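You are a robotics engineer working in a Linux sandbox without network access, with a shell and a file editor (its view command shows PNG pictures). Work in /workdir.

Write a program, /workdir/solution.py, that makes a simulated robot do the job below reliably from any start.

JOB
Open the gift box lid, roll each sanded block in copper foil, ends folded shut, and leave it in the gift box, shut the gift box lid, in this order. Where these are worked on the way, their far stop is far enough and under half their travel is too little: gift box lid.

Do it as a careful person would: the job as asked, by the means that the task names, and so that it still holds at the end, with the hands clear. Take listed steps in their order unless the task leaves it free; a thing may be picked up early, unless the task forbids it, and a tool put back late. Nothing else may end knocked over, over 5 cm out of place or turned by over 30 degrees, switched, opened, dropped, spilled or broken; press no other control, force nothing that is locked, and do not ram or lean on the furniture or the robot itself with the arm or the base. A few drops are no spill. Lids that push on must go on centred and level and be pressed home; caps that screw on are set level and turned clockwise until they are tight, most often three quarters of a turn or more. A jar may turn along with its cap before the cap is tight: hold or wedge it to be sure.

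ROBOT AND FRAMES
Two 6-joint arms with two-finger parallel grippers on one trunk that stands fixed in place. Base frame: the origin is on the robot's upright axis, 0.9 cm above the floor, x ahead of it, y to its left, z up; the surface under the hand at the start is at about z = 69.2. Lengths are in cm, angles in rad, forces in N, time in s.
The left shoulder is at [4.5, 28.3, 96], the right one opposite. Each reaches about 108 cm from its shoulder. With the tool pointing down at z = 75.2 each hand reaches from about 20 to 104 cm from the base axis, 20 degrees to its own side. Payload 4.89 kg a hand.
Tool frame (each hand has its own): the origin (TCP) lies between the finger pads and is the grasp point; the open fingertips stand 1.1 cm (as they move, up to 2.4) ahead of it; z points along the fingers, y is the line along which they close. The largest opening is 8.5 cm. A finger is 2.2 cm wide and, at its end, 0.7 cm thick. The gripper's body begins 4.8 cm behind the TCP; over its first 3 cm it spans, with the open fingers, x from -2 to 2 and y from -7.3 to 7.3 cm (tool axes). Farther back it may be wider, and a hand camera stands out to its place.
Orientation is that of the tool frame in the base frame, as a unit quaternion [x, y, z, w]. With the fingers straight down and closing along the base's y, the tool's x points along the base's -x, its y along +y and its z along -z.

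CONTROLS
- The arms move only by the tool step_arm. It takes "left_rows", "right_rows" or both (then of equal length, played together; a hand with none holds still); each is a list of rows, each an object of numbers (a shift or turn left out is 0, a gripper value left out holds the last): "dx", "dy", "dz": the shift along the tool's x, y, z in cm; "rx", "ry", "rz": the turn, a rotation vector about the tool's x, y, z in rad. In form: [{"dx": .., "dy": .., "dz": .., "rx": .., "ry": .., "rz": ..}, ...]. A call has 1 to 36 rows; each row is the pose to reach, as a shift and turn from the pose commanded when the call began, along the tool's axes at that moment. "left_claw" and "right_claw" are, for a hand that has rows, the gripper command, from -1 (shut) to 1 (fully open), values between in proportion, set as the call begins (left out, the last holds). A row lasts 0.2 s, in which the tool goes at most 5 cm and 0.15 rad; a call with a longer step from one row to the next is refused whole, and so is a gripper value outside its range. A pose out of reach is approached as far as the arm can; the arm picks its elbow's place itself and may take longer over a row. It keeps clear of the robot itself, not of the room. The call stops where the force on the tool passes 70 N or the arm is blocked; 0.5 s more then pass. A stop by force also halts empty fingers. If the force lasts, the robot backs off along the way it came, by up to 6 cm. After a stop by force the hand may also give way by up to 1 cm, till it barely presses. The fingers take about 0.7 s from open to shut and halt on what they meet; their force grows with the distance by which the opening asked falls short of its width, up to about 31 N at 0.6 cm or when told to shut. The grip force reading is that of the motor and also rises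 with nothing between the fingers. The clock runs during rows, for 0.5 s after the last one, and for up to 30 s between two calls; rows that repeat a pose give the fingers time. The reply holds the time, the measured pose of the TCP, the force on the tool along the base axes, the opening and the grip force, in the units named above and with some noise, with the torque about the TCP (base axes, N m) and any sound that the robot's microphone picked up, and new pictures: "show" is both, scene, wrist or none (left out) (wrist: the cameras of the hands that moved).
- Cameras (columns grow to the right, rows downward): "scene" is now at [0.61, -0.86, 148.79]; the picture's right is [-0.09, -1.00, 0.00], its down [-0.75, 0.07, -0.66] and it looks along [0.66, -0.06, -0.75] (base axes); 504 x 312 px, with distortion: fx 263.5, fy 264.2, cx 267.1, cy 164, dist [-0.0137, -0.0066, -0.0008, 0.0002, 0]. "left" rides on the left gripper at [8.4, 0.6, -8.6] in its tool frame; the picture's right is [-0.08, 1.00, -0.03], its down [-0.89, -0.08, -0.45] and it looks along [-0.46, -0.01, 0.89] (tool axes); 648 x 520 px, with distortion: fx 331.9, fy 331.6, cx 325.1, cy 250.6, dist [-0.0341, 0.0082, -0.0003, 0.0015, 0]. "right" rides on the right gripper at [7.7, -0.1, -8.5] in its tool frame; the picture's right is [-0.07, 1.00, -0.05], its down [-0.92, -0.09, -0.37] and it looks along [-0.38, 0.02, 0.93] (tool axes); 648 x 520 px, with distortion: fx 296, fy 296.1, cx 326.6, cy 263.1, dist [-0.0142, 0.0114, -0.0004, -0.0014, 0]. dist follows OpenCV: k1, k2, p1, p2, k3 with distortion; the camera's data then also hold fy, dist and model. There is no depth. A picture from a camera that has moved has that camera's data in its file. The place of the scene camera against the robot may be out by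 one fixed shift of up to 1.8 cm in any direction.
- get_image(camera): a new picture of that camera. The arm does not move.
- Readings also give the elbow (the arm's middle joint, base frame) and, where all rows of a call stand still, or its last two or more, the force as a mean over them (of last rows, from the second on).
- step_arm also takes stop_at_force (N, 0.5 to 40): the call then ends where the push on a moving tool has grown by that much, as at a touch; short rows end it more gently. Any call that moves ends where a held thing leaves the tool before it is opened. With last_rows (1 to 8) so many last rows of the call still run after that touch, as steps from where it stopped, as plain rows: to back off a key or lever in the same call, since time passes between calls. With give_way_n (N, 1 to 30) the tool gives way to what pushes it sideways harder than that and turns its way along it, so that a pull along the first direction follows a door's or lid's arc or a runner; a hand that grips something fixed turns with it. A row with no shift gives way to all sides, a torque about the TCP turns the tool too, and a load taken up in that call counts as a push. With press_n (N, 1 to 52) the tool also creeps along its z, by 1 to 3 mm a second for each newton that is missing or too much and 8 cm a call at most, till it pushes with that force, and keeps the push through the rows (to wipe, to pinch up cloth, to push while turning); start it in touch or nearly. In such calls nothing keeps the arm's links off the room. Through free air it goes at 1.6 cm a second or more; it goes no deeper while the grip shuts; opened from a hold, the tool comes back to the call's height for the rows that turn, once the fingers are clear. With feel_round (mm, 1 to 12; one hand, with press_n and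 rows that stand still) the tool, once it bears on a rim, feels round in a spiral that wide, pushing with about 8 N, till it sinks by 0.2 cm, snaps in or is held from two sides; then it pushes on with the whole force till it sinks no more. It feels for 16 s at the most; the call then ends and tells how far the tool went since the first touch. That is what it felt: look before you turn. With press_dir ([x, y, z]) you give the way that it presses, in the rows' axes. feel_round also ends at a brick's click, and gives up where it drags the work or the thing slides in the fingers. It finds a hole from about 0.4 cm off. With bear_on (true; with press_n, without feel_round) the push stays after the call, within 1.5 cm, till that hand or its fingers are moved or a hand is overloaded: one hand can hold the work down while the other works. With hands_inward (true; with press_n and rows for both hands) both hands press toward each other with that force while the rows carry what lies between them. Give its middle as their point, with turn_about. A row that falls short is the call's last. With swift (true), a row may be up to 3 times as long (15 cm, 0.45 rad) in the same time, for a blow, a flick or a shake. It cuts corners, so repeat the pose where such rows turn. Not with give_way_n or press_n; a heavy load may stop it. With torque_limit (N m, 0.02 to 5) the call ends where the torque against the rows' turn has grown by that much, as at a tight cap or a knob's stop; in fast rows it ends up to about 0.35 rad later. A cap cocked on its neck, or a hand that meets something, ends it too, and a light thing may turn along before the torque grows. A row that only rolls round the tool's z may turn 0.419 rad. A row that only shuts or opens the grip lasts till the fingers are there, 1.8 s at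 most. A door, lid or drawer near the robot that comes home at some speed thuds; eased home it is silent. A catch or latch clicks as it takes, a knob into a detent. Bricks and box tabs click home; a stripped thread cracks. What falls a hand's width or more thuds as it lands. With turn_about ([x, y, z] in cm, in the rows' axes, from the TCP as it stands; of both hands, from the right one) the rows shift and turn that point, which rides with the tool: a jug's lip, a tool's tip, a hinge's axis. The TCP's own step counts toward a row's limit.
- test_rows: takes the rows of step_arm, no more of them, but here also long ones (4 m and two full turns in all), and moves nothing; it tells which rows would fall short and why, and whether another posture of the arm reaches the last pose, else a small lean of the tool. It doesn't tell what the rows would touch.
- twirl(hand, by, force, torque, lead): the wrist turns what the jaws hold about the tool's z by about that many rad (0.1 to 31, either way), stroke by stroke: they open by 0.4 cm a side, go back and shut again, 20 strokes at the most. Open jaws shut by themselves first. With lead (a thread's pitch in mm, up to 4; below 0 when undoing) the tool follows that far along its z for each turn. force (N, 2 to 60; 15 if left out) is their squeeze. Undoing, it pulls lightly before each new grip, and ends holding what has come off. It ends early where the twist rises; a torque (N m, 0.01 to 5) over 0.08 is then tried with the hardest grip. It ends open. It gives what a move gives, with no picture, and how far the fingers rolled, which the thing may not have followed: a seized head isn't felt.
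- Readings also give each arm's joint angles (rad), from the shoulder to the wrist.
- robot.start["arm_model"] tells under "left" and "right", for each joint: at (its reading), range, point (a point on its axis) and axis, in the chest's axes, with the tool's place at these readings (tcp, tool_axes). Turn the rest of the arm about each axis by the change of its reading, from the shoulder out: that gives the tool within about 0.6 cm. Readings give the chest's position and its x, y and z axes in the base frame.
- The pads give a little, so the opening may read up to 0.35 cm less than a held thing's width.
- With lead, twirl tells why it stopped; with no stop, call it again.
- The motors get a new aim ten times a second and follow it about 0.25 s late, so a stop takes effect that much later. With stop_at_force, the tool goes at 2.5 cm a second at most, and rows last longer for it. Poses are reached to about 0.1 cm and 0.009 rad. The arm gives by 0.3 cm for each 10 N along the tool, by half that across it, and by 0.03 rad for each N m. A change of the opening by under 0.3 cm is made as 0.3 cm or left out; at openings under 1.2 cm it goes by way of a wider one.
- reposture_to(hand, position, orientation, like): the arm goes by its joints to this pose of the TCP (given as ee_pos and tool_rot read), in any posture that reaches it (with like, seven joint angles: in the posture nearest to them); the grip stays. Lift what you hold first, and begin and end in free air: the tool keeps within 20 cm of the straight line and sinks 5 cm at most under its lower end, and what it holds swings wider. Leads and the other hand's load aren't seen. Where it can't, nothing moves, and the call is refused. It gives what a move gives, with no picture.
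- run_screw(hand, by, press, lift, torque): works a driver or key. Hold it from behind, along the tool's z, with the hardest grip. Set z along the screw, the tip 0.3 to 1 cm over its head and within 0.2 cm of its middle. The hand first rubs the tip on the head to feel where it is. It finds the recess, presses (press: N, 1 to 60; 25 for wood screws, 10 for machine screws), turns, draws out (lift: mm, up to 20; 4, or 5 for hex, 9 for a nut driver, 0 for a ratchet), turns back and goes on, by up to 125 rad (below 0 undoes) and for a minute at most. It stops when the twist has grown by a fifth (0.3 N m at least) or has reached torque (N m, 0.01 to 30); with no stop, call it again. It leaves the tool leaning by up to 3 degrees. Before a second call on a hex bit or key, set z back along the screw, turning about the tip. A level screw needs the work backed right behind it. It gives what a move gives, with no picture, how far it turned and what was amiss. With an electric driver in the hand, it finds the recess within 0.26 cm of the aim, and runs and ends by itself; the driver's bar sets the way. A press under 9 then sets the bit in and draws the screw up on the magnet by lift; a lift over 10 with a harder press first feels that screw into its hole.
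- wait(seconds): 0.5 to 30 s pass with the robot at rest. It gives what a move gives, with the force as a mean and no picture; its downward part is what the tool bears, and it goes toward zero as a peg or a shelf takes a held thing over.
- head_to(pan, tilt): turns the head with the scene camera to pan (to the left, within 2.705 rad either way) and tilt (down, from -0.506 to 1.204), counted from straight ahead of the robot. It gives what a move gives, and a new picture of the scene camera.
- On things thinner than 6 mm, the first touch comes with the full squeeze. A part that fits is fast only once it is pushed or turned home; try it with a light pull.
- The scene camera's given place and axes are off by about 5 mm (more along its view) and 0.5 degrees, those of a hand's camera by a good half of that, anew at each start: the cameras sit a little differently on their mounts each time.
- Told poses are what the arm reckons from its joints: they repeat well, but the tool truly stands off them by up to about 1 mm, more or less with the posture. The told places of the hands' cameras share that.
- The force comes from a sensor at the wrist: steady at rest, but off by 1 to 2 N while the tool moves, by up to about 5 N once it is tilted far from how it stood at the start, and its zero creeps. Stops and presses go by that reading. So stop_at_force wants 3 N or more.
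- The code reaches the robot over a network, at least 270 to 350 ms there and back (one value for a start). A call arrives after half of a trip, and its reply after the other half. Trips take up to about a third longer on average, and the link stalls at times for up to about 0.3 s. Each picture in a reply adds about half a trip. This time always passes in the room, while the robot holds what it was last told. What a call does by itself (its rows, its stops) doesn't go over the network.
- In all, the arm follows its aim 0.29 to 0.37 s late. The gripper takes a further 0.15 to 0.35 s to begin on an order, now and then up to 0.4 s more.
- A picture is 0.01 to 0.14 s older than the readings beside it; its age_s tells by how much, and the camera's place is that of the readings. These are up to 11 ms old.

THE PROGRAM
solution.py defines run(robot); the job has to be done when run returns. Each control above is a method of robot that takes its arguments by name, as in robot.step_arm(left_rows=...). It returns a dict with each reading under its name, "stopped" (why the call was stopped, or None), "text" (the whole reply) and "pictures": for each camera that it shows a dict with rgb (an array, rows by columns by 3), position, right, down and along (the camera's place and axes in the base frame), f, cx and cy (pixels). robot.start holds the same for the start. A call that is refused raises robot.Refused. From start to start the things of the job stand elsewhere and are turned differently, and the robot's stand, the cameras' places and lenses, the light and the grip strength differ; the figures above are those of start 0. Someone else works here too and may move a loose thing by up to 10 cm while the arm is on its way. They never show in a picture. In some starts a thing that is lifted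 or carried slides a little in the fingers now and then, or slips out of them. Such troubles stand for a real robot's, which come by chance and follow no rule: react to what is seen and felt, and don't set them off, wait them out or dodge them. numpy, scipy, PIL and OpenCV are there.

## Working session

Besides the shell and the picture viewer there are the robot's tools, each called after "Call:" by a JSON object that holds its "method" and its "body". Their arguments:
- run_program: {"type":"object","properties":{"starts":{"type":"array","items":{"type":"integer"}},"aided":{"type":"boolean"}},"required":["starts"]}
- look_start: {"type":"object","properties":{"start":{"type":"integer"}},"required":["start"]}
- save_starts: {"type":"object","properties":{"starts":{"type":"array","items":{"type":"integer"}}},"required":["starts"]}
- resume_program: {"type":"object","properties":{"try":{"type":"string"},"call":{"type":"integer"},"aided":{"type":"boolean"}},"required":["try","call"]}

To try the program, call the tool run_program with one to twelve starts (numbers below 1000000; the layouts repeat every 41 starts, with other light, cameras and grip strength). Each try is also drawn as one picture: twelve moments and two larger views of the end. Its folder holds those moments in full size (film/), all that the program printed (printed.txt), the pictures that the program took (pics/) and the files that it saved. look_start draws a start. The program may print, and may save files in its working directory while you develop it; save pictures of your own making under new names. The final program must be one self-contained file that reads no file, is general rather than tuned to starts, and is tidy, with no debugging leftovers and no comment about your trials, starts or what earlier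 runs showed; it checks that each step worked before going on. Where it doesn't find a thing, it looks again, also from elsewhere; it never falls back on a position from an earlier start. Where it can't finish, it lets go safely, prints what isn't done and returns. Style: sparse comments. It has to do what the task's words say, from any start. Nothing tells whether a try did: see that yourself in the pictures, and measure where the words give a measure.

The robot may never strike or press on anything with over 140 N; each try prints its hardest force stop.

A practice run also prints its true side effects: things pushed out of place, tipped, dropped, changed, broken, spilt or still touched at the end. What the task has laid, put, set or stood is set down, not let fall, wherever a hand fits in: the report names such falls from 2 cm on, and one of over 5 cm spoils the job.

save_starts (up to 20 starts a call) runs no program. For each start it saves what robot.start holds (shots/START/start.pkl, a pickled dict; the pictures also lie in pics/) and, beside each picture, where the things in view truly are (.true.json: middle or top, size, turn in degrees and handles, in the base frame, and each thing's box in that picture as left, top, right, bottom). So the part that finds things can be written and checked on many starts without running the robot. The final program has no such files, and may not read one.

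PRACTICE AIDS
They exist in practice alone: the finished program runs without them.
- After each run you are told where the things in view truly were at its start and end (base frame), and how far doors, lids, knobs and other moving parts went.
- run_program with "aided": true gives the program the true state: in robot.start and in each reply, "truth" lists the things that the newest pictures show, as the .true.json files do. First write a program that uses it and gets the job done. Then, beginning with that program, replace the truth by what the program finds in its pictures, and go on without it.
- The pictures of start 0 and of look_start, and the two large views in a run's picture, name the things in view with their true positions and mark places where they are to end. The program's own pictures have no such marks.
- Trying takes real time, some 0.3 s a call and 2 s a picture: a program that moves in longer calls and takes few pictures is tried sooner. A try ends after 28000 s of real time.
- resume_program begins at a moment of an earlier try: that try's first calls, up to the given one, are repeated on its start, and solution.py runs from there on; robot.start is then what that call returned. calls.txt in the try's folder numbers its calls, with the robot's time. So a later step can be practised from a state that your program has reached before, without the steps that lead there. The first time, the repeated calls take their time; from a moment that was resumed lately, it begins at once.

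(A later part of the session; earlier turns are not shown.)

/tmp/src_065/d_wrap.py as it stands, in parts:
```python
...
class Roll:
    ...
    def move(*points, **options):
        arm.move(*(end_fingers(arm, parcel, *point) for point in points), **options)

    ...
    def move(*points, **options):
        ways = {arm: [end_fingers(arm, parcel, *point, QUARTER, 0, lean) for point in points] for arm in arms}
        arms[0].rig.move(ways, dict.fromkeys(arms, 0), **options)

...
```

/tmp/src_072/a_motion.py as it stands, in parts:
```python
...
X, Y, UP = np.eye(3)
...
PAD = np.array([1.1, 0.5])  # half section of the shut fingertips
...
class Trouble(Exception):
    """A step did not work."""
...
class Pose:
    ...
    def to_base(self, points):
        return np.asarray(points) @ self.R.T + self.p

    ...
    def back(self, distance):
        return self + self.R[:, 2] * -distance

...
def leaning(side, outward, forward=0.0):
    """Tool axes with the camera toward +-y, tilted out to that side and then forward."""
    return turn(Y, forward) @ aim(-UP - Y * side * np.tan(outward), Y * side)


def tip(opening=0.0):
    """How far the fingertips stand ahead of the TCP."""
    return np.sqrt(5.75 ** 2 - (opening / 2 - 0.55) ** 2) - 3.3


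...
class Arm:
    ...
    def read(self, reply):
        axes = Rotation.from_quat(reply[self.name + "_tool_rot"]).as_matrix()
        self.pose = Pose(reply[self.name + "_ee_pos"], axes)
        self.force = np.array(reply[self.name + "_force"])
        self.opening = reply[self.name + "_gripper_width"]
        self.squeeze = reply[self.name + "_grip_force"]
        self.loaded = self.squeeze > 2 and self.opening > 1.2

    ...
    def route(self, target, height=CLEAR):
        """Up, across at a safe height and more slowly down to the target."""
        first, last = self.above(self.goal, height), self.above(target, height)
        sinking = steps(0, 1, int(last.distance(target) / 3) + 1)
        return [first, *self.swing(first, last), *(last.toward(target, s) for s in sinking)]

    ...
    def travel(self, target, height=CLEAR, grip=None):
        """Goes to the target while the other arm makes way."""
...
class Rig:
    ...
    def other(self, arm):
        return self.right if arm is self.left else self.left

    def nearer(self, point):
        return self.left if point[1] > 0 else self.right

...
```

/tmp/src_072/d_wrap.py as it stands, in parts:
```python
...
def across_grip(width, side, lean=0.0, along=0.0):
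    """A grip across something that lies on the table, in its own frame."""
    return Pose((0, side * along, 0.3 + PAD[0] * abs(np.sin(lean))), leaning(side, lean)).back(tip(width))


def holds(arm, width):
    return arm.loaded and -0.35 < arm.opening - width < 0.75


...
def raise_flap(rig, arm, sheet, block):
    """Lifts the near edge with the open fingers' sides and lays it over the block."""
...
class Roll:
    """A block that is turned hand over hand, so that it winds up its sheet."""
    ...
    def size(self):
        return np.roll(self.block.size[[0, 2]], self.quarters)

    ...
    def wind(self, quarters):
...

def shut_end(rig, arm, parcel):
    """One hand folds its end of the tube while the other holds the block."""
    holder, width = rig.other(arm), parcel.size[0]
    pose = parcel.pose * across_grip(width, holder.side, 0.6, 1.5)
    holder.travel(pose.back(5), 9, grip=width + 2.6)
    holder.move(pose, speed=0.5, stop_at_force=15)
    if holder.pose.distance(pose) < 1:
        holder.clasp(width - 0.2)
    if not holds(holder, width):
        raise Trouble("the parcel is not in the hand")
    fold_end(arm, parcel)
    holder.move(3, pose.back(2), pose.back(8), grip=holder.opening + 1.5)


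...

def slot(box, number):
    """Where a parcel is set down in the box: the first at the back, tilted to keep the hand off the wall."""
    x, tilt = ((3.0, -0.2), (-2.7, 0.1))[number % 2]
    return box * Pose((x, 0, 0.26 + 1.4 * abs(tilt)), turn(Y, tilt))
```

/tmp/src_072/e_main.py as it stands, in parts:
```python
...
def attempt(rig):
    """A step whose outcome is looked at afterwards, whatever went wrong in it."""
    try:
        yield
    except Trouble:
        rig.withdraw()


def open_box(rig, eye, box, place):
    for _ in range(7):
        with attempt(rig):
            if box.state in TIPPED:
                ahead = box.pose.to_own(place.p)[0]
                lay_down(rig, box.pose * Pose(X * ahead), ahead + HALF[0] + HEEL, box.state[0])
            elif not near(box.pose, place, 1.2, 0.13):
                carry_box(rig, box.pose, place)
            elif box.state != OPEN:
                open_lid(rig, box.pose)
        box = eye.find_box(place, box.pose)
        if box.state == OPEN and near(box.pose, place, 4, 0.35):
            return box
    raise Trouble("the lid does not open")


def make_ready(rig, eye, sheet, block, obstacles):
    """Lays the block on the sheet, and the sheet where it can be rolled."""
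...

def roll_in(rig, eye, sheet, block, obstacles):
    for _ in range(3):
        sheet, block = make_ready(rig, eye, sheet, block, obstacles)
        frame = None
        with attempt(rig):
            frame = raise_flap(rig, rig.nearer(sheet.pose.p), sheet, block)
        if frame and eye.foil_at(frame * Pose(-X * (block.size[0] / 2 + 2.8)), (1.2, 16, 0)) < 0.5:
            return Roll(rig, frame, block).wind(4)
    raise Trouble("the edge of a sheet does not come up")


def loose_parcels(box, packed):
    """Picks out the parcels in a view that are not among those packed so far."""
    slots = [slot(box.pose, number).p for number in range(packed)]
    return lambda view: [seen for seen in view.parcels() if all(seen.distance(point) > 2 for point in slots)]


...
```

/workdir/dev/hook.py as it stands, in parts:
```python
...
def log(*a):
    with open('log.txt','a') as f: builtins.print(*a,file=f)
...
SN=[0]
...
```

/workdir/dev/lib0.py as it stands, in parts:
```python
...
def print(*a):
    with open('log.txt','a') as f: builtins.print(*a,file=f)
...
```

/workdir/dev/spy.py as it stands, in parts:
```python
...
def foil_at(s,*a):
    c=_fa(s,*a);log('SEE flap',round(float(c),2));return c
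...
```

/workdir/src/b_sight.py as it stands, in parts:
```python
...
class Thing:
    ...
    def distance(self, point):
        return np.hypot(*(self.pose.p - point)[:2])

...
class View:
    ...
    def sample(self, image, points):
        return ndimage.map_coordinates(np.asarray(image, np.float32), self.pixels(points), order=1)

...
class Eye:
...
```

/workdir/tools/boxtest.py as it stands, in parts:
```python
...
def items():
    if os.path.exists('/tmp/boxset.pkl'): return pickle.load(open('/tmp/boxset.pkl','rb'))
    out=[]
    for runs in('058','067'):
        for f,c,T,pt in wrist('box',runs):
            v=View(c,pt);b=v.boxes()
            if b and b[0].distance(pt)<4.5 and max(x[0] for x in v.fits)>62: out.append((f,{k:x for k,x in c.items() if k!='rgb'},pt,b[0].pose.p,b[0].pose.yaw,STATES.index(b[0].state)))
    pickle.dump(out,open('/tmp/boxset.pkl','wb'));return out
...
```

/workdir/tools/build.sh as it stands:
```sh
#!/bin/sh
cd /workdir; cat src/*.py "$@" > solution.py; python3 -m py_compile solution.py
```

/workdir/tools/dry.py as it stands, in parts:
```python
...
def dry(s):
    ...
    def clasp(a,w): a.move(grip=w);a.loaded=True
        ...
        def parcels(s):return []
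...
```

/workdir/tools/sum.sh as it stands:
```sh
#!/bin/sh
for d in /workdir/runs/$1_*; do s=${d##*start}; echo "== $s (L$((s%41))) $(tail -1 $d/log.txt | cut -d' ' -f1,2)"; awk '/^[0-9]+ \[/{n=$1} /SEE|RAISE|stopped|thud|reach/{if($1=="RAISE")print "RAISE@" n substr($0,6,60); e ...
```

View /tmp/m.png

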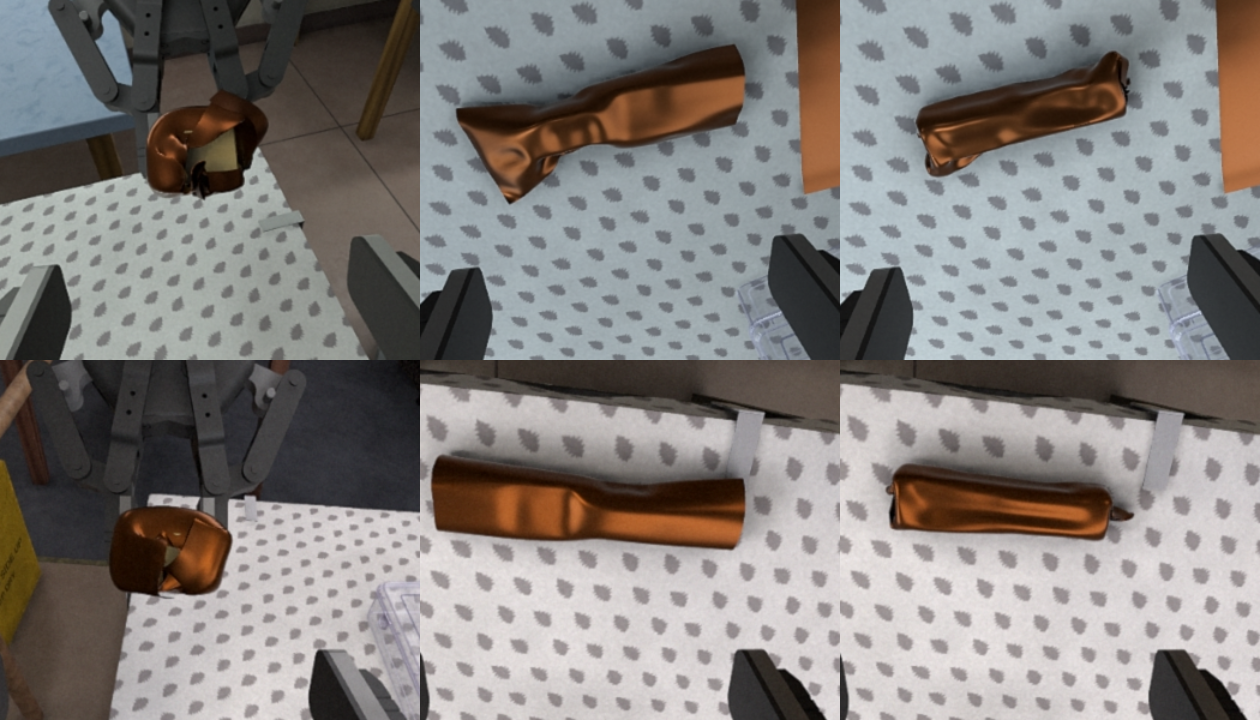

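```bash
cd /workdir && cat src/c_box.py; cat tools/dry.py
```

```text
# ---------------------------------------------------------------- the gift box

SQUEEZE = -0.55
LAG = 0.35      # tilt past upright that starts the lid


def wall_grip(arm, half, x, gap, forward, outward=0.3):
    point = np.array([x, arm.side * (half + gap), 3.0])
    R = leaning(arm.side, outward, forward)
    return Pose(point - R @ (-PAD[0], 0, tip()), R)


def squeeze(rig, grip, height=CLEAR):
    """Takes the box between both shut hands; grip(arm, gap) gives their poses."""
    rig.both(lambda arm: arm.route(grip(arm, 2.0) + UP * 4, height), grip=0)
    if rig.both(lambda arm: [grip(arm, 2.0)], speed=0.5, stop_at_force=10):
        raise Trouble("there is no room beside the box")
    rig.both(lambda arm: [grip(arm, SQUEEZE)], speed=0.4)
    across = unit(rig.left.goal.p - rig.right.goal.p)
    yielded = sum(arm.side * (arm.pose.p - arm.goal.p) @ across for arm in rig.arms)
    if yielded < 0.5:
        let_go(rig, grip)
        raise Trouble("the box is not between the hands")


def let_go(rig, grip):
    rig.both(lambda arm: [*(grip(arm, gap) for gap in (-0.3, 0, 0.3, 1, 2)), grip(arm, 2) + UP * 7], speed=2.5)


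def strokes(rig, box, goal):
    """Splits a move of the box into carries in which the hands stay left and right of it."""
    left = wrapped(goal.yaw - box.yaw)
    sense = 1 if left >= 0 else -1
    while True:
        options = []
        for quarters in range(4):
            start = wrapped(box.yaw + quarters * QUARTER)
            angle = left if sense * (start + left) < 0.95 else sense * 0.85 - start
            if -1.05 < sense * start < 0.8:
                stroke = HALF[1 - quarters % 2], level(box.p, start), level(goal.p, start + angle)
                room = min(carry_lean(arm, *stroke)[0] for arm in rig.arms)
                options.append((min(room, 2) + 0.1 * abs(angle) - 0.01 * abs(start), angle, stroke))
        _, angle, stroke = max(options, key=lambda option: option[0])
        yield stroke
        box, left = level(goal.p, box.yaw + angle), left - angle
        if abs(left) < 1e-6:
            return


def carry_lean(arm, half, first, last):
    """The least lean that lets this hand do a carry, and the room it leaves."""
    options = []
    for lean in [*itertools.product((-0.1, -0.35, -0.6, -0.85, 0.2), (0.3, 0.55)), (-0.9, 0.15)]:
        grip = wall_grip(arm, half, 0, 2, *lean)
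        options.append((arm.room(*(frame * grip + UP * z for frame in (first, last) for z in (0, 8))), lean))
        if options[-1][0] > 4:
            break
    return max(options)


def carry_box(rig, box, goal):
    for half, first, last in strokes(rig, box, goal):
        lean = {arm: carry_lean(arm, half, first, last)[1] for arm in rig.arms}

        def grip_at(frame):
            return lambda arm, gap=SQUEEZE: frame * wall_grip(arm, half, 0, gap, *lean[arm])

        count = int(max(np.linalg.norm(last.p - first.p) / 1.5, abs(last.yaw - first.yaw) / 0.11)) + 1
        frames = ([first + UP * z for z in (0.5, 1.4, 2.6)]
                  + [first.toward(last, s) + UP * 2.6 for s in steps(0, 1, count)]
                  + [last + UP * z for z in (1.5, 0.7, 0.3, 0)])
        squeeze(rig, grip_at(first))
        rig.both(lambda arm: [grip_at(frame)(arm) for frame in frames])
        let_go(rig, grip_at(last))


def tilted(box, angle, shift):
    """The box tipped over its rear edge, which meanwhile comes nearer by the shift."""
    edge = X * HALF[0]
    return box * Pose(edge - X * shift * min(angle / SLUMPED, 1), turn(Y, angle)) * Pose(-edge)


def unfolding(box, shift):
    """Stages from the box on its back to the open box. As the hinge rises, the lid sinks onto the table."""
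    ahead, stages = box.R[:, 0], []
    for a in np.linspace(0, QUARTER, 16):
        over = Pose(HINGE, turn(Y, np.interp(a, (0, 0.42, 1.2), (0, LAG, 0)))) * Pose(-HINGE)
        lift = (UP * np.sin(a) + ahead * (1 - np.cos(a))) * LID_DEPTH
        stages.append((tilted(box, QUARTER, shift) * over + lift, QUARTER, LAG))
    return stages + [(tilted(box, a, shift) + (UP + ahead) * LID_DEPTH * max(0, a - LAG) / (QUARTER - LAG),
                      a, min(a, LAG)) for a in steps(QUARTER, 0, 20)]


def tilt_grip(frame, angle, lag=0.0):
    return lambda arm, gap=SQUEEZE: frame * wall_grip(arm, HALF[1], -2.0, gap, -0.88 - lag, 0.3 + 0.38 * angle)


def catch_poses(box, shift, side):
    """For the box on its back: a finger on its front wall, and one before the tab on this side."""
    frame = box * Pose((HALF[0] - shift, 0, 2 * HALF[0]))
    holder = fingertip(X * 1.5, aim((0.6, 0.55 * side, -1), -Y * side))
    pusher = fingertip(np.array([1.4, side * TAB_SIDE, 0]), leaning(side, 0, -0.1), X)
    return frame * holder, frame * pusher


def opening_plan(rig, box):
    """How near to stand the box up and which hand pushes a tab, after the room this leaves."""
    best = None
    for shift in (3, 6, 9, 12, 15, 18):
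        room, side = max((min(arm.room(catch_poses(box, shift, arm.side)[1] + box.R[:, 0] * 3.2), 9)
                          + 0.001 * arm.side * box.p[1], arm.side) for arm in rig.arms)
        farthest = tilt_grip(tilted(box, QUARTER + LAG, shift) + UP * 2, QUARTER, LAG)
        for arm in rig.arms:
            room = min(room, arm.room(tilt_grip(box, 0)(arm, 2)) + 1, arm.room(farthest(arm)))
        best = max(best or (room, shift, side), (room - 0.02 * shift, shift, side))
        if room > 2:
            break
    return best


def work_place(rig, box, jobs, top):
    """A pose near the present one where the box can be opened and is in nothing's way."""
    foil = np.vstack([Thing(sheet.pose.toward(place, s), sheet.size).outline()
                      for sheet, _, place in jobs for s in (0, 0.33, 0.67, 1)])
    ends = np.vstack([block.outline() for _, block, _ in jobs])
    middles = [block.pose.p for _, block, _ in jobs]
    low, high = (-7.2, -10.1), (HINGE[0] + LID_LENGTH + 0.5, 10.1)
    options = []
    yaws = [*np.radians(np.arange(-30, 31, 10)), np.clip(box.yaw, -0.55, 0.55)]
    for dx, dy, yaw in itertools.product(range(-16, 27, 2), range(-20, 21, 2), yaws):
        place = level(box.p + (dx, dy, 0), yaw)
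        free = min(outside(foil, place, low, high) - 2.5, outside(ends, place, low, high) - 1.5,
                   outside(middles, place, low, high) - 6,
                   inside(place.to_base(list(itertools.product((-7, 15), (-10, 10), [0]))), top) - 2)
        moved = np.hypot(dx, dy) + 4 * abs(wrapped(yaw - box.yaw))
        options.append((0.1 * moved + 0.7 * (moved > 0) + 3 * yaw ** 2 - 4 * min(free, 0), place))
    best, best_cost = box, np.inf
    for cost, place in sorted(options, key=lambda option: option[0])[:400]:
        if cost < best_cost:
            room = min(opening_plan(rig, place)[0], closing_plan(rig, place)[0])
            cost += 2 * max(0, 2 - room)
            if cost < best_cost:
                best, best_cost = place, cost
    return best


def open_lid(rig, box):
    """The lid snaps shut harder than the box weighs, so the box is stood on its back to be held."""
    _, shift, side = opening_plan(rig, box)
    squeeze(rig, tilt_grip(box, 0))
    rig.both(lambda arm: [tilt_grip(tilted(box, a, shift), a)(arm) + UP * 0.6 * np.sin(2 * a)
                          for a in steps(0, QUARTER, 18)])
    let_go(rig, tilt_grip(tilted(box, QUARTER, shift), QUARTER))
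    with contextlib.suppress(Trouble):
        undo_catch(rig, box, shift, side)
    lay_down(rig, box, shift, QUARTER)


def lay_down(rig, box, shift, tilt):
    if tilt > SLUMPED:
        stages = unfolding(box, shift)
    else:
        stages = [(tilted(box, a, shift), a) for a in np.linspace(tilt, 0, 15)]
    squeeze(rig, tilt_grip(*stages[0]), 20)
    rig.both(lambda arm: [tilt_grip(*stage)(arm) for stage in stages])
    let_go(rig, tilt_grip(box, 0))


def undo_catch(rig, box, shift, side):
    pusher = rig.left if side > 0 else rig.right
    holder = rig.other(pusher)
    on_wall = dict(zip((holder, pusher), catch_poses(box, shift, side)))
    ahead, across = box.R[:, 0], box.R[:, 1]
    rig.both(lambda arm: [*arm.route(on_wall[arm] + UP * 4 + across * arm.side * 7, 20)])
    rig.both(lambda arm: [on_wall[arm] + UP * 3, on_wall[arm] + UP * 0.7], speed=2.5)
    try:
        if not holder.touch(-UP, 1.6, 4):
            raise Trouble("the box does not stand on its back")
        holder.press(50)
        pusher.touch(-UP, 1.6)
        pusher.move(pusher.goal + UP * 0.23)
        pusher.touch(ahead, 2.8, 5)
        at_tab = pusher.goal
        for force in (19, 26, 34):
            pusher.move(at_tab + ahead * 2.2, speed=0.08, stop_at_force=force)
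            given = (pusher.pose.p - at_tab.p) @ ahead
            pusher.move(at_tab + ahead * -0.2, speed=0.4)
            if given > 0.45:
                break
    finally:
        pusher.move(pusher.goal + UP * 4)
        holder.ease_off()
        rig.both(lambda arm: [arm.goal + across * arm.side * 7])


def lid_finger(arm, box, angle, radius, face, yaw, gap=0.0):
    """A finger across the lid's side edge, on its outer (1) or inner (-1) face."""
    point = HINGE + turn(Y, angle) @ (-radius, arm.side * (10 + gap), 0.55 + face * 2.2)
    R = turn(UP, arm.side * yaw) @ leaning(-arm.side, -0.9)
    return box * Pose(point, R).back(tip() - 1.6)


def closing_plan(rig, box):
    """The hand that lifts the open lid, how far out and how far turned to the robot, after the room left."""
    options = [(min(arm.room(lid_finger(arm, box, LID_TRAVEL, radius, 1, yaw)), 2 + 0.2 * radius - 0.5 * yaw),
                arm.side, radius, yaw)
               for arm in rig.arms for radius in (7, 9.5, 12) for yaw in (0.0, 0.3, 0.6)]
    return max(options)


def lower_lid(rig, box):
    """One finger lifts the lid over the top, where it sinks onto a finger of the other hand."""
    _, side, radius, yaw = closing_plan(rig, box)

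    def finger(arm, angle, gap=0.0):
        if arm.side == side:
            return lid_finger(arm, box, angle, np.interp(angle, (1.6, 2.6), (10, radius)), 1,
                              np.interp(angle, (1.6, 2.6), (0, yaw)), gap)
        return lid_finger(arm, box, np.interp(angle, (0.5, 1.4, LID_TRAVEL), (0.3, 1.2, 1.25)), 11, -1, 0.0, gap)

    rig.both(lambda arm: arm.route(finger(arm, LID_TRAVEL, 5)), grip=0)
    rig.both(lambda arm: [*(finger(arm, LID_TRAVEL, gap) for gap in steps(5, 0, 5)),
                          *(finger(arm, angle) for angle in steps(LID_TRAVEL, 0.5, 31))])
    rig.both(lambda arm: [arm.goal.back(distance) for distance in (*steps(0, 3, 8), 5, 8)])


def press_lid(rig, box):
    """Presses the lid home with two fingertips, and tells whether its catch was heard."""
    poses = [box * fingertip(np.array([-5.3, 0, HINGE[2] + LID_DEPTH]), turn(Y, lean) @ aim(-UP, -X)).back(tip(6) - tip())
             for lean in (0, -0.3)]
    pose, arm = max(itertools.product(poses, rig.arms), key=lambda option: min(option[1].room(option[0]), 4))
    arm.travel(pose + UP * 1.4, grip=6)
    clicks = rig.clicks
    if arm.touch(-UP, 4.3, 36) and rig.clicks == clicks:
        arm.press(50)
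    arm.ease_off()
    return rig.clicks > clicks


# kinematic dry run of the whole job on saved layouts
import sys;sys.path.insert(0,'/workdir/tools')
import off,collections
from off import *
HAND=np.array([(8.7,0,-10,3.2),(0,0,-11,3.8),(0,0,-16,4.5),(0,0,-22,6),(0,0,-27,6),*[(0,s*y,z,r) for s in(1,-1) for y,z,r in((4.6,.3,1.1),(5.3,-3,1.6),(5.5,-6.5,2))]]);BOXV=np.array([[(-7.2,-10.1,0),(7,10.1,4.7)],[(7,-10.1,3),(21,10.1,6)],[(20,-7,3),(21,7,7.4)]])
def dry(s):
    rig0,box0,sheets,blocks=scene(s);W=types.SimpleNamespace(box=box0,state=SHUT,n=0,folded=False);low=collections.defaultdict(lambda:99);T=collections.Counter();info=[]
    F=level((sheets[0].pose.p+sheets[1].pose.p)/2,sheets[0].pose.yaw)
    def step(self,parts,grips,options):
        f=sys._getframe(1)
        while f.f_code.co_name in('step','move','both','touch','press','ease_off','<lambda>','travel','squeeze','let_go','clasp'): f=f.f_back
        T[f.f_code.co_name]+=len(next(iter(parts.values())))*.2+1.1
        for arm,part in parts.items():
            low[f.f_code.co_name]=min(low[f.f_code.co_name],arm.room(*part));arm.goal=part[-1];arm.pose=arm.goal+Y*arm.side*.6
            if grips.get(arm) is not None: arm.grip=arm.opening=grips[arm];arm.loaded=False
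            if W.state==OPEN and f.f_code.co_name not in('lower_lid','set_down'):
                for p in part:
                    q=W.box.to_own(p.to_base(HAND[:,:3]-np.outer(np.sign(HAND[:,1])*np.interp(HAND[:,2],(-6.5,-3,.3),(.9,3.6,4.2)),Y)*(1-arm.grip/8.5)))
                    d=min((np.linalg.norm(np.maximum(np.maximum(lo-q,q-hi),0),axis=1)-HAND[:,3]).min() for lo,hi in BOXV)
                    k='box_'+f.f_code.co_name;low[k]=min(low[k],d-1)
    def clasp(a,w): a.move(grip=w);a.loaded=True
    Arm.clasp=clasp
    Rig.step=step;off.holds=lambda a,w:True
    def touch(self,d,depth,force=3): self.move(self.goal+d*depth*.45,speed=.12);return True
    Arm.touch=touch
    class V:
        glare=0
        def __init__(s,pic,point,shift=0):s.point=point;s.camera=Pose(point+UP*27)
        def table_top(s):return F.to_base([(-14,-36,0),(67,-36,0),(67,38,0),(-14,38,0)])[:,:2]
        def bluish_places(s,t):return [W.box.p]
        def sheets(s):return list(sheets)
        def blocks(s):return list(blocks)
        def parcels(s):return []
        def boxes(s):return [Box(W.box,W.state,s)]
        def covered(s,t):return W.n*.15 if isinstance(t,Box) else float(t.size[2]>1)
    off.View=V;Eye.picture=lambda s,c:T.update({"pic":.6})
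    def patch(name,after):
        f=ORIG.setdefault(name,getattr(off,name))
        def g(*a): r=f(*a);after(*a);return r
        setattr(off,name,g)
    patch('carry_box',lambda r,b,p:(setattr(W,'box',p),info.append(f'carry{np.round(b.p[:2])}{b.yaw:.1f}>{np.round(p.p[:2])}{p.yaw:.1f}')));patch('open_lid',lambda *a:setattr(W,'state',OPEN));patch('lower_lid',lambda *a:setattr(W,'state',SHUT))
    def moved(r,t,g):
        if t in blocks:t.pose=g;W.b=t
        else:W.n+=1;blocks.remove(W.b)
    patch('transfer',moved)
    def slid(r,t,g):info.append(f'slide{np.linalg.norm(t.pose.p-g.p):.0f}');t.pose=g;W.b.pose=seat(t)
    patch('slide_sheet',slid)
    ft=ORIG.setdefault('ft',Eye.feel_table);Eye.feel_table=lambda e,sh:(ft(e,sh),setattr(e.rig,'table',rig0.table))
    off.log=print
    run(types.SimpleNamespace(start=rig0.robot.start))
    bad={k:round(float(v),1) for k,v in low.items() if v<0}
    if bad or 1<len(sys.argv)<45: print(s,np.round(F.p[:2]),round(F.yaw,2),int(sum(T.values())),*info,bad,flush=True)
    return T
ORIG={}
A=[dry(int(s)) for s in sys.argv[1:] or range(41)]
print({k:int(v/len(A)) for k,v in sum(A,collections.Counter()).items()})
```

```bash
cd /workdir && tools/sum.sh 072 | cut -c1-700
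```

```text
== 3089 (L14) 264 [746]
box11l off3.1 st0 sc92 f0.00;box12l st0 sc91 f0.00;box13l st2 sc78 f0.00;flap 0.0;tube19l [3.9 19.2];112 [315] fold_end stopped in row 4 (left hand): the held thing left the tool; the commanded pose is now the m;tube20l [3.6 13.7];flap 0.07;flap 0.0;box23l st2 sc107 f0.00;box24l st2 sc104 f0.23;flap 0.0;tube32l [3.7 19.];tube33l [2.6 13.6];flap 0.03;flap 0.0;box36l st2 sc93 f0.23;box37r st2 sc143 f0.35;box38r st1 sc104 f0.05;box39r st0 sc107 f0.07;
== 3095 (L20) 265 [694]
box12l off5.2 st0 sc102 f0.00;box13l st0 sc99 f0.00;box14l st2 sc128 f0.00;flap 0.0;tube20r [3.4 19.2];tube21r [2.6 13.1];flap 0.4;flap 0.01;box24l st2 sc125 f0.00;box25l st2 sc126 f0.15;flap 0.0;tube33l [3.9 18.9];232 [606] fold_end stopped in row 3 (right hand): the held thing left the tool; the commanded pose is now the ;tube34l [2.4 14.3];flap 0.19;flap 0.24;box37l st2 sc125 f0.15;box38l st2 sc128 f0.28;box39l st1 sc97 f0.04;box40l st0 sc102 f0.06;
== 3096 (L21) 268 [731]
box11l off4.0 st0 sc88 f0.00;box12r st0 sc71 f0.00;box13l st2 sc129 f0.00;flap 0.0;tube19l [4. 18.3];137 [368] fold_end stopped in row 4 (right hand): the held thing left the tool; the commanded pose is now the ;tube20l [2.5 13.9];flap 0.11;flap 0.15;box23l st2 sc130 f0.00;box24l st2 sc129 f0.15;flap 0.0;tube30r [3.5 18.5];tube31r [2.3 13.1];flap 0.09;flap 0.12;box34r st2 sc82 f0.20;box35r st2 sc87 f0.35;box36r off0.7 st1 sc61 f0.06;box37r st0 sc63 f0.05;
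== 3097 (L22) 255 [656]
box11l off2.4 st0 sc122 f0.00;box12l st0 sc123 f0.00;box13l st2 sc167 f0.00;flap 0.0;tube19r [3.6 19.1];tube20r [2.5 14.5];flap 0.18;flap 0.24;box23l st2 sc166 f0.00;box24l st2 sc162 f0.17;flap 0.0;tube30l off0.6 [3.9 18.1];tube31l [2.8 12.4];flap 0.1;flap 0.12;box34l st2 sc163 f0.17;box35l st2 sc164 f0.31;box36l st1 sc116 f0.10;box37l st0 sc122 f0.11;
== 3098 (L23) 256 [692]
box11r off1.7 st0 sc86 f0.00;box12l st0 sc103 f0.00;box13l st2 sc133 f0.00;flap 0.0;tube19l [3.7 18.8];112 [308] fold_end stopped in row 4 (left hand): the held thing left the tool; the commanded pose is now the m;tube20l [2.5 12.2];flap 0.13;flap 0.17;box23l st2 sc132 f0.00;box24l st2 sc132 f0.16;flap 0.0;tube30r [3.4 19.2];tube31r [2.6 13.5];flap 0.0;flap 0.19;box34r st2 sc116 f0.16;box35r st2 sc118 f0.32;box36l st1 sc95 f0.06;box37l st0 sc103 f0.07;
== 3100 (L25) 267 [693]
box13l off8.5 st0 sc110 f0.00;box14l st0 sc108 f0.00;box15l st2 sc138 f0.00;flap 0.0;tube21l [3.8 18.9];126 [333] fold_end stopped in row 3 (left hand): the held thing left the tool; the commanded pose is now the m;tube22l off0.6 [2.7 14.];flap 0.25;flap 0.12;box25l st2 sc138 f0.00;box26l st2 sc138 f0.17;flap 0.0;tube32l [4. 19.];tube33l [2.9 12.5];flap 0.18;flap 0.01;box36l st2 sc138 f0.17;box37l st2 sc142 f0.33;box38l st1 sc97 f0.03;box39l st0 sc102 f0.04;
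== 3101 (L26) 269 [722]
box11l off3.3 st0 sc108 f0.00;box12l st2 sc122 f0.00;flap 0.0;tube18l [3.8 18.9];tube19l [2.9 12.];flap 0.19;flap 0.3;box22l st2 sc126 f0.00;box23l st2 sc127 f0.16;sheet26l off1.2;flap 0.0;tube33l [3.6 19.];232 [624] fold_end stopped in row 4 (right hand): the held thing left the tool; the commanded pose is now the ;tube34l [2.7 12.4];flap 0.14;flap 0.0;box37l st2 sc124 f0.16;box38l st2 sc122 f0.28;box39l st1 sc91 f0.04;box40l st0 sc99 f0.06;
== 3102 (L27) 266 [708]
box11l off1.5 st0 sc109 f0.00;box12l st0 sc110 f0.00;box13l st2 sc135 f0.00;flap 0.0;tube19r [3.9 18.8];tube20r [2.8 13.3];flap 0.19;flap 0.2;box23l st2 sc135 f0.00;box24l st2 sc135 f0.16;flap 0.0;tube32l off0.7 [4. 18.9];tube33l [2.8 12.5];flap 0.09;flap 0.37;box36l st2 sc135 f0.16;box37l st2 sc136 f0.30;box38l st1 sc102 f0.06;box39l st0 sc107 f0.07;
== 3103 (L28) 278 [745]
box11r off3.1 st0 sc96 f0.00;box12r st0 sc89 f0.00;box13r st2 sc122 f0.00;flap 0.0;tube19l [4.1 18.8];132 [361] fold_end stopped in row 4 (right hand): the held thing left the tool; the commanded pose is now the ;tube20l [2.7 12.4];flap 0.23;flap 0.0;box23l st2 sc134 f0.00;box24l st2 sc135 f0.17;flap 0.0;tube32r [3.6 19.1];239 [640] fold_end stopped in row 4 (right hand): the held thing left the tool; the commanded pose is now the ;tube33r [2.4 12.2];flap 0.1;flap 0.18;box36r st2 sc117 f0.19;box37r st2 sc120 f0.36;box38r st1 sc82 f0.04;272 [734] press_lid stopped in row 3 (left hand): the held thing left the tool; the commanded pose is now the ;box39l st0 sc83 f0.06;
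== 3105 (L30) 265 [738]
box12r off7.9 st0 sc102 f0.00;box13r st0 sc89 f0.00;box14r st2 sc126 f0.00;flap 0.0;tube20r [4.1 19.4];121 [344] fold_end stopped in row 1 (left hand): the held thing left the tool; the commanded pose is now the m;tube21r [3.6 14.1];flap 0.0;flap 0.03;box24r st2 sc127 f0.00;box25r st2 sc123 f0.25;flap 0.0;tube31r [4. 19.];tube32r [2.8 14.1];flap 0.12;flap 0.02;box35r st2 sc123 f0.25;box36r st2 sc124 f0.46;box37r st1 sc80 f0.11;box38r st0 sc81 f0.09;
== 3106 (L31) 259 [690]
box11l off3.0 st0 sc99 f0.00;box12l st0 sc101 f0.00;box13l st2 sc131 f0.00;flap 0.0;tube19r [3.4 18.8];tube20r [2.7 14.3];flap 0.16;flap 0.27;box23r st2 sc121 f0.00;box24r st2 sc121 f0.16;flap 0.0;tube30l [3.9 19.3];tube31l [3.2 14.6];flap 0.21;flap 0.13;box34l st2 sc129 f0.16;box35l st2 sc133 f0.31;box36l st1 sc91 f0.02;box37l st0 sc101 f0.05;
== 3107 (L32) 258 [709]
box11l off3.0 st0 sc108 f0.00;box12l st0 sc110 f0.00;box13l st2 sc139 f0.00;flap 0.0;tube19r [3.8 18.8];tube20r [3. 13.5];flap 0.03;flap 0.12;box23l st2 sc140 f0.00;box24l st2 sc137 f0.17;flap 0.0;tube30l [4.2 18.9];207 [575] fold_end stopped in row 4 (left hand): the held thing left the tool; the commanded pose is now the m;tube31l [3.2 12.9];flap 0.09;flap 0.01;box34l st2 sc136 f0.16;box35l st2 sc142 f0.33;box36l st1 sc98 f0.08;box37l st0 sc109 f0.09;
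```

```bash
cd /workdir && grep -H -E '^(SEE|see) (block|sheet|tube)[0-9]+[lr] off([3-9]|[1-9][0-9])' runs/0[5-7]*/log.txt | sed 's/runs.//; s/.log.txt//' | cut -c1-70 | head -40; echo; grep -H -E '^SEE box(1[4-9]|[2-9][0-9])[lr] off([2-9]|[1-9][0-9])' runs/0[5-7]*/log.txt | sed 's/runs.//; s/.log.txt//' | cut -c1-70 | head -20; echo; grep -H -E 'set_down.*(left the tool|thud)|pick_up.*(left the tool|thud)|thud' runs/0[5-7]*/log.txt | sed 's/runs.//; s/.log.txt//' | cut -c1-170 | head -20
```

```text
058_start1025:SEE tube29r off4.4 [ 7.9 12.5] ERR[ 3.9 -4.2 -2.5]
058_start1025:SEE tube35l off3.2 [ 6.4 10.9] ERR[ 2.6 -3.9 -5.9]
058_start1031:see block9l off3.1  
058_start1033:SEE tube38r off32.4 [ 2.9 13.1] ERR[32.3 -4.3 -1.4]
058_start1033:SEE tube42r off5.7 [ 2.8 13.1] ERR[26.7 -3.6 -1.3]
058_start1042:see sheet7l off3.2  
058_start1042:see sheet8r off3.1  
058_start1042:see block9l off4.1  
058_start1042:see block10r off3.8  
067_start2053:see sheet7r off3.1  
067_start2053:see sheet8l off3.1  
067_start2053:see block9r off3.1  
067_start2053:see block10l off3.5  
067_start2054:see block10r off3.0  
067_start2055:see block9l off3.6  
067_start2057:see block9r off3.1  
067_start2057:see block10l off3.6  
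067_start2059:see block9r off3.1  
067_start2062:see block9r off3.0  
070_start21:see block10l off3.0  
070_start33:see block9l off3.1  
070_start33:see block10r off3.5  
070_start4:see block9r off3.1  
071_start33:see block9l off3.0  
071_start33:see block10r off3.5  
071_start4:see block9r off3.1  
071_start4:see block10l off3.0  
072_start3100:see sheet7l off3.7  
072_start3100:see sheet8l off3.8  
072_start3100:see block10l off4.5  
072_start3100:see block11l off4.3  
072_start3101:see sheet7l off3.2  
072_start3101:see block9l off4.2  
073_start3101:see sheet7l off3.2  
073_start3101:see block9l off4.2  
074_start12:see sheet7r off3.2  
074_start12:see sheet8l off3.3  
074_start12:see block9r off4.0  
074_start12:see block10l off3.8  
074_start5:see block9l off3.4  

058_start15:SEE box19r off5.0 st0 sc115 f0.00 lid-0.0 
070_start2060:SEE box14l off2.9 st4 sc66 f0.00 lid2.9 ERR[ 0.2 -2.5  0
070_start2060:SEE box15l off2.3 st3 sc64 f0.00 lid3.6 ERR[-0.5  0.1  0
071_start2060:SEE box15l off4.6 st3 sc45 f0.00 lid3.2 ERR[ 6.2  0.1 -0
071_start33:SEE box15r off8.4 st2 sc141 f0.00 lid175.0 
071_start4:SEE box14l off7.2 st4 sc47 f0.00 lid123.0 ERR[ 6.4 -0.2  0.
071_start4:SEE box17l off17.1 st2 sc111 f0.09 lid175.0 

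058_start15:108 [278] smooth_flap L22 p[52.98 9.81 73.97] f[0 -0 -1] w0.16 R22 p[50.14 8.16 77.18] f[1 -1 -1] w8.46 heard: thud stops so far: 1, the hardest at 70 N
```

```bash
cd /workdir && ls runs/074_start9 | grep -v '^s[0-9]' ; cat runs/074_start9/printed.txt | head -5; head -3 runs/074_start9/calls.txt | cut -c1-200; grep -H -E '^(SEE|see) (block|sheet)(1[4-9]|[2-9][0-9])[lr] off' runs/0[5-7]*/log.txt | sed 's/runs.//; s/.log.txt//' | cut -c1-60 | tr '\n' ';'
```

```text
calls.txt
film
film.png
log.txt
pics
printed.txt
solution.py
1 0.2 s get_image
2 4.5 s step_arm
3 9.2 s step_arm
058_start1063:SEE sheet16r off1.8  ;058_start16:SEE block14l off1.5  ;067_start2057:SEE sheet17r off1.1  ;072_start3101:SEE sheet26l off1.2  ;072_start3103:see sheet27r off0.9  ;
```

```bash
cd /workdir && python3 - <<'E'
import re
p='src/d_wrap.py';s=open(p).read()
a=s.index('def shut_end(');b=s.index('def slot(')
s=s[:a]+'''def shut_end(rig, eye, arm, parcel):
    """One hand folds its end, closer and closer while wood shows there, and the other holds the block."""
    holder, width = rig.other(arm), parcel.size[0]
    pose = parcel.pose * across_grip(width, holder.side, 0.6, 1.5)
    holder.travel(pose.back(5), 9, grip=width + 2.6)
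    holder.move(pose, speed=0.5, stop_at_force=15)
    if holder.pose.distance(pose) < 1:
        holder.clasp(width - 0.2)
    if not holds(holder, width):
        raise Trouble("the parcel is not in the hand")
    for *fold, allowed in ((0.45, 0.5, 1.1, 0.02), (0.3, 1.0, 0.45, 0.1), (0.35, width - 1, 0.45, 1)):
        fold_end(arm, parcel, *fold)
        bare = eye.bare_end(arm, parcel)
        if bare < allowed:
            break
    arm.move(arm.goal + UP * 5)
    holder.move(3, pose.back(2), pose.back(8), grip=holder.opening + 1.5)
    return bare


def fold_end(arm, parcel, wipe_gap, wipe_width, pinch_gap):
    """Wipes the top of the open tube down, pinches its sides in and presses them to the block's end."""
    def fingers(gap, z, opening=0.0):
        point = 0, arm.side * (end + gap + PAD[0]), z + tip(opening)
        return parcel.pose * Pose(point, leaning(arm.side, 0))

    for end in parcel.size[1] / 2 + np.array([0, 0.6, 1.2]):
        arm.move(*arm.route(fingers(wipe_gap, 3.8), 9), grip=wipe_width)
        arm.move(fingers(wipe_gap, 0.35), speed=0.5, stop_at_force=15)
        if arm.pose.p[2] < fingers(0, 1.5).p[2]:
            break
    else:
        raise Trouble("the end of the block is not found")
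    arm.move(fingers(1, 0.6), fingers(2.8, 1), fingers(3.8, 1.2))
    arm.move(grip=7.5)
    arm.move(fingers(2.9, 0.1, 7.5), fingers(pinch_gap, 0.1, 7.5), speed=1)
    arm.move(fingers(pinch_gap, 0.1), speed=0.25, grip=parcel.size[0] - 0.6)
    arm.move(grip=0.35)
    arm.move(fingers(3.4, 0.3), 2, grip=0.7)
    arm.move(fingers(0, 0.2), speed=0.5, stop_at_force=6)
    arm.move(fingers(0.9, 0.2), fingers(1.9, 0.5), fingers(3.4, 1.5))


'''+s[b:]
open(p,'w').write(s)
p='src/e_main.py';s=open(p).read()
a=s.index('def roll_in(');b=s.index('def loose_parcels(')
s=s[:a]+'''def roll_in(rig, eye, sheet, block, obstacles):
    for _ in range(3):
        sheet, block = make_ready(rig, eye, sheet, block, obstacles)
        with attempt(rig):
            frame = raise_flap(rig, rig.nearer(sheet.pose.p), sheet, block)
            if eye.foil_at(frame * Pose(-X * (block.size[0] / 2 + 2.8)), (1.2, 16, 0)) < 0.5:
                return Roll(rig, frame, block).wind(4)
    raise Trouble("a block is not rolled in")


'''+s[b:]
s=s.replace('''            with attempt(rig):
                shut_end(rig, arm, parcel)
''','''            with attempt(rig):
                if shut_end(rig, eye, arm, parcel) > 0.25:
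                    print("Some wood still shows at one end of a parcel.")
''')
open(p,'w').write(s)
p='tools/dry.py';s=open(p).read()
s=s.replace("        def parcels(s):return []\n","        def parcels(s):return []\n        wood=0\n        def sample(s,a,b):return np.zeros(1)+.05\n")
open(p,'w').write(s)
open('dev/spy.py','a').write('''_be=Eye.bare_end
def bare_end(s,arm,parcel):
    b=_be(s,arm,parcel);c=s.rig.robot.last['pictures'][arm.name];SN[0]+=1
    cv2.imwrite(f's{SN[0]:02d}_end.png',c['rgb'][...,::-1]);log('SEE bare'+arm.name[0],round(float(b),2))
    pickle.dump(({k:x for k,x in c.items() if k!='rgb'},parcel.pose.to_base((0,arm.side*parcel.size[1]/2,1.2)),parcel.pose.p,parcel.pose.R,parcel.size),open(f's{SN[0]:02d}_end.pk','wb'));return b
Eye.bare_end=bare_end
''')
E
cat tools/off.py | head -20; tools/build.sh; time python3 tools/dry.py
```

```text
import sys,pickle,glob,types
sys.path.insert(0,'/workdir/tools')
from plotlay import things
exec(''.join(open(f).read() for f in sorted(glob.glob('/workdir/src/*.py'))+['/workdir/dev/hook.py']))
def scene(s):
    st=pickle.load(open(f'/workdir/shots/{s}/start.pkl','rb'));st['truth']=things(s)
    rig=Rig(types.SimpleNamespace(start=st));box=true_box(st);rig.table=box.p[2]
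    return rig,box,true_sheets(st,rig.table),true_blocks(st,rig.table)
_scene=scene
def scene(s):
    if s<10000: return _scene(s)
    g=np.random.default_rng(s);i,j=g.integers(41,size=2)
    mid=lambda S:level((S[0].pose.p+S[1].pose.p)/2,S[0].pose.yaw)
    _,box,S,B=_scene(i);rig,_,S2,_=_scene(j)
    T=mid(S2)*level((*g.normal(0,2,2),0),g.normal(0,.05))*mid(S).inverse()
    for t in S+B: t.pose=T*t.pose
    return rig,T*box*level((0,0,0),g.uniform(0,6.28)),S,B
2 [54. 13.] 0.2 760 slide10 {'box_hand_over': -0.9}
24 [40.  4.] -0.17 809 carry[60. -2.]-0.5>[68. -2.]-0.2 slide10 slide12 {'box_hand_over': -0.3}
35 [34.  3.] 0.16 804 carry[54.  4.]-0.0>[66.  8.]0.0 slide12 slide14 {'box_hand_over': -0.6}
38 [65. -5.] -0.01 798 carry[88. -2.]-2.9>[88. -2.]0.0 {'lower_lid': -0.2}
40 [56. 17.] 0.18 761 slide14 {'box_hand_over': -0.8}
{'pic': 28, 'feel_table': 9, 'look': 127, 'carry_box': 25, 'open_lid': 17, 'undo_catch': 32, 'lay_down': 19, 'pick_up': 43, 'set_down': 40, 'raise_flap': 52, 'take': 15, 'smooth_flap': 22, 'hand_over': 79, 'turn_to': 4, 'wind': 4, 'shut_end': 46, 'fold_end': 156, 'bare_end': 16, 'lower_lid': 17, 'press_lid': 12, 'withdraw': 4, 'slide_sheet': 9}
real	2m12.584s
user	2m8.305s
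sys	0m0.197s
```

```bash
cd /workdir && tools/build.sh dev/hook.py dev/spy.py && rm -rf /tmp/src_075 && cp -r src /tmp/src_075
```

```text
(no output)
```

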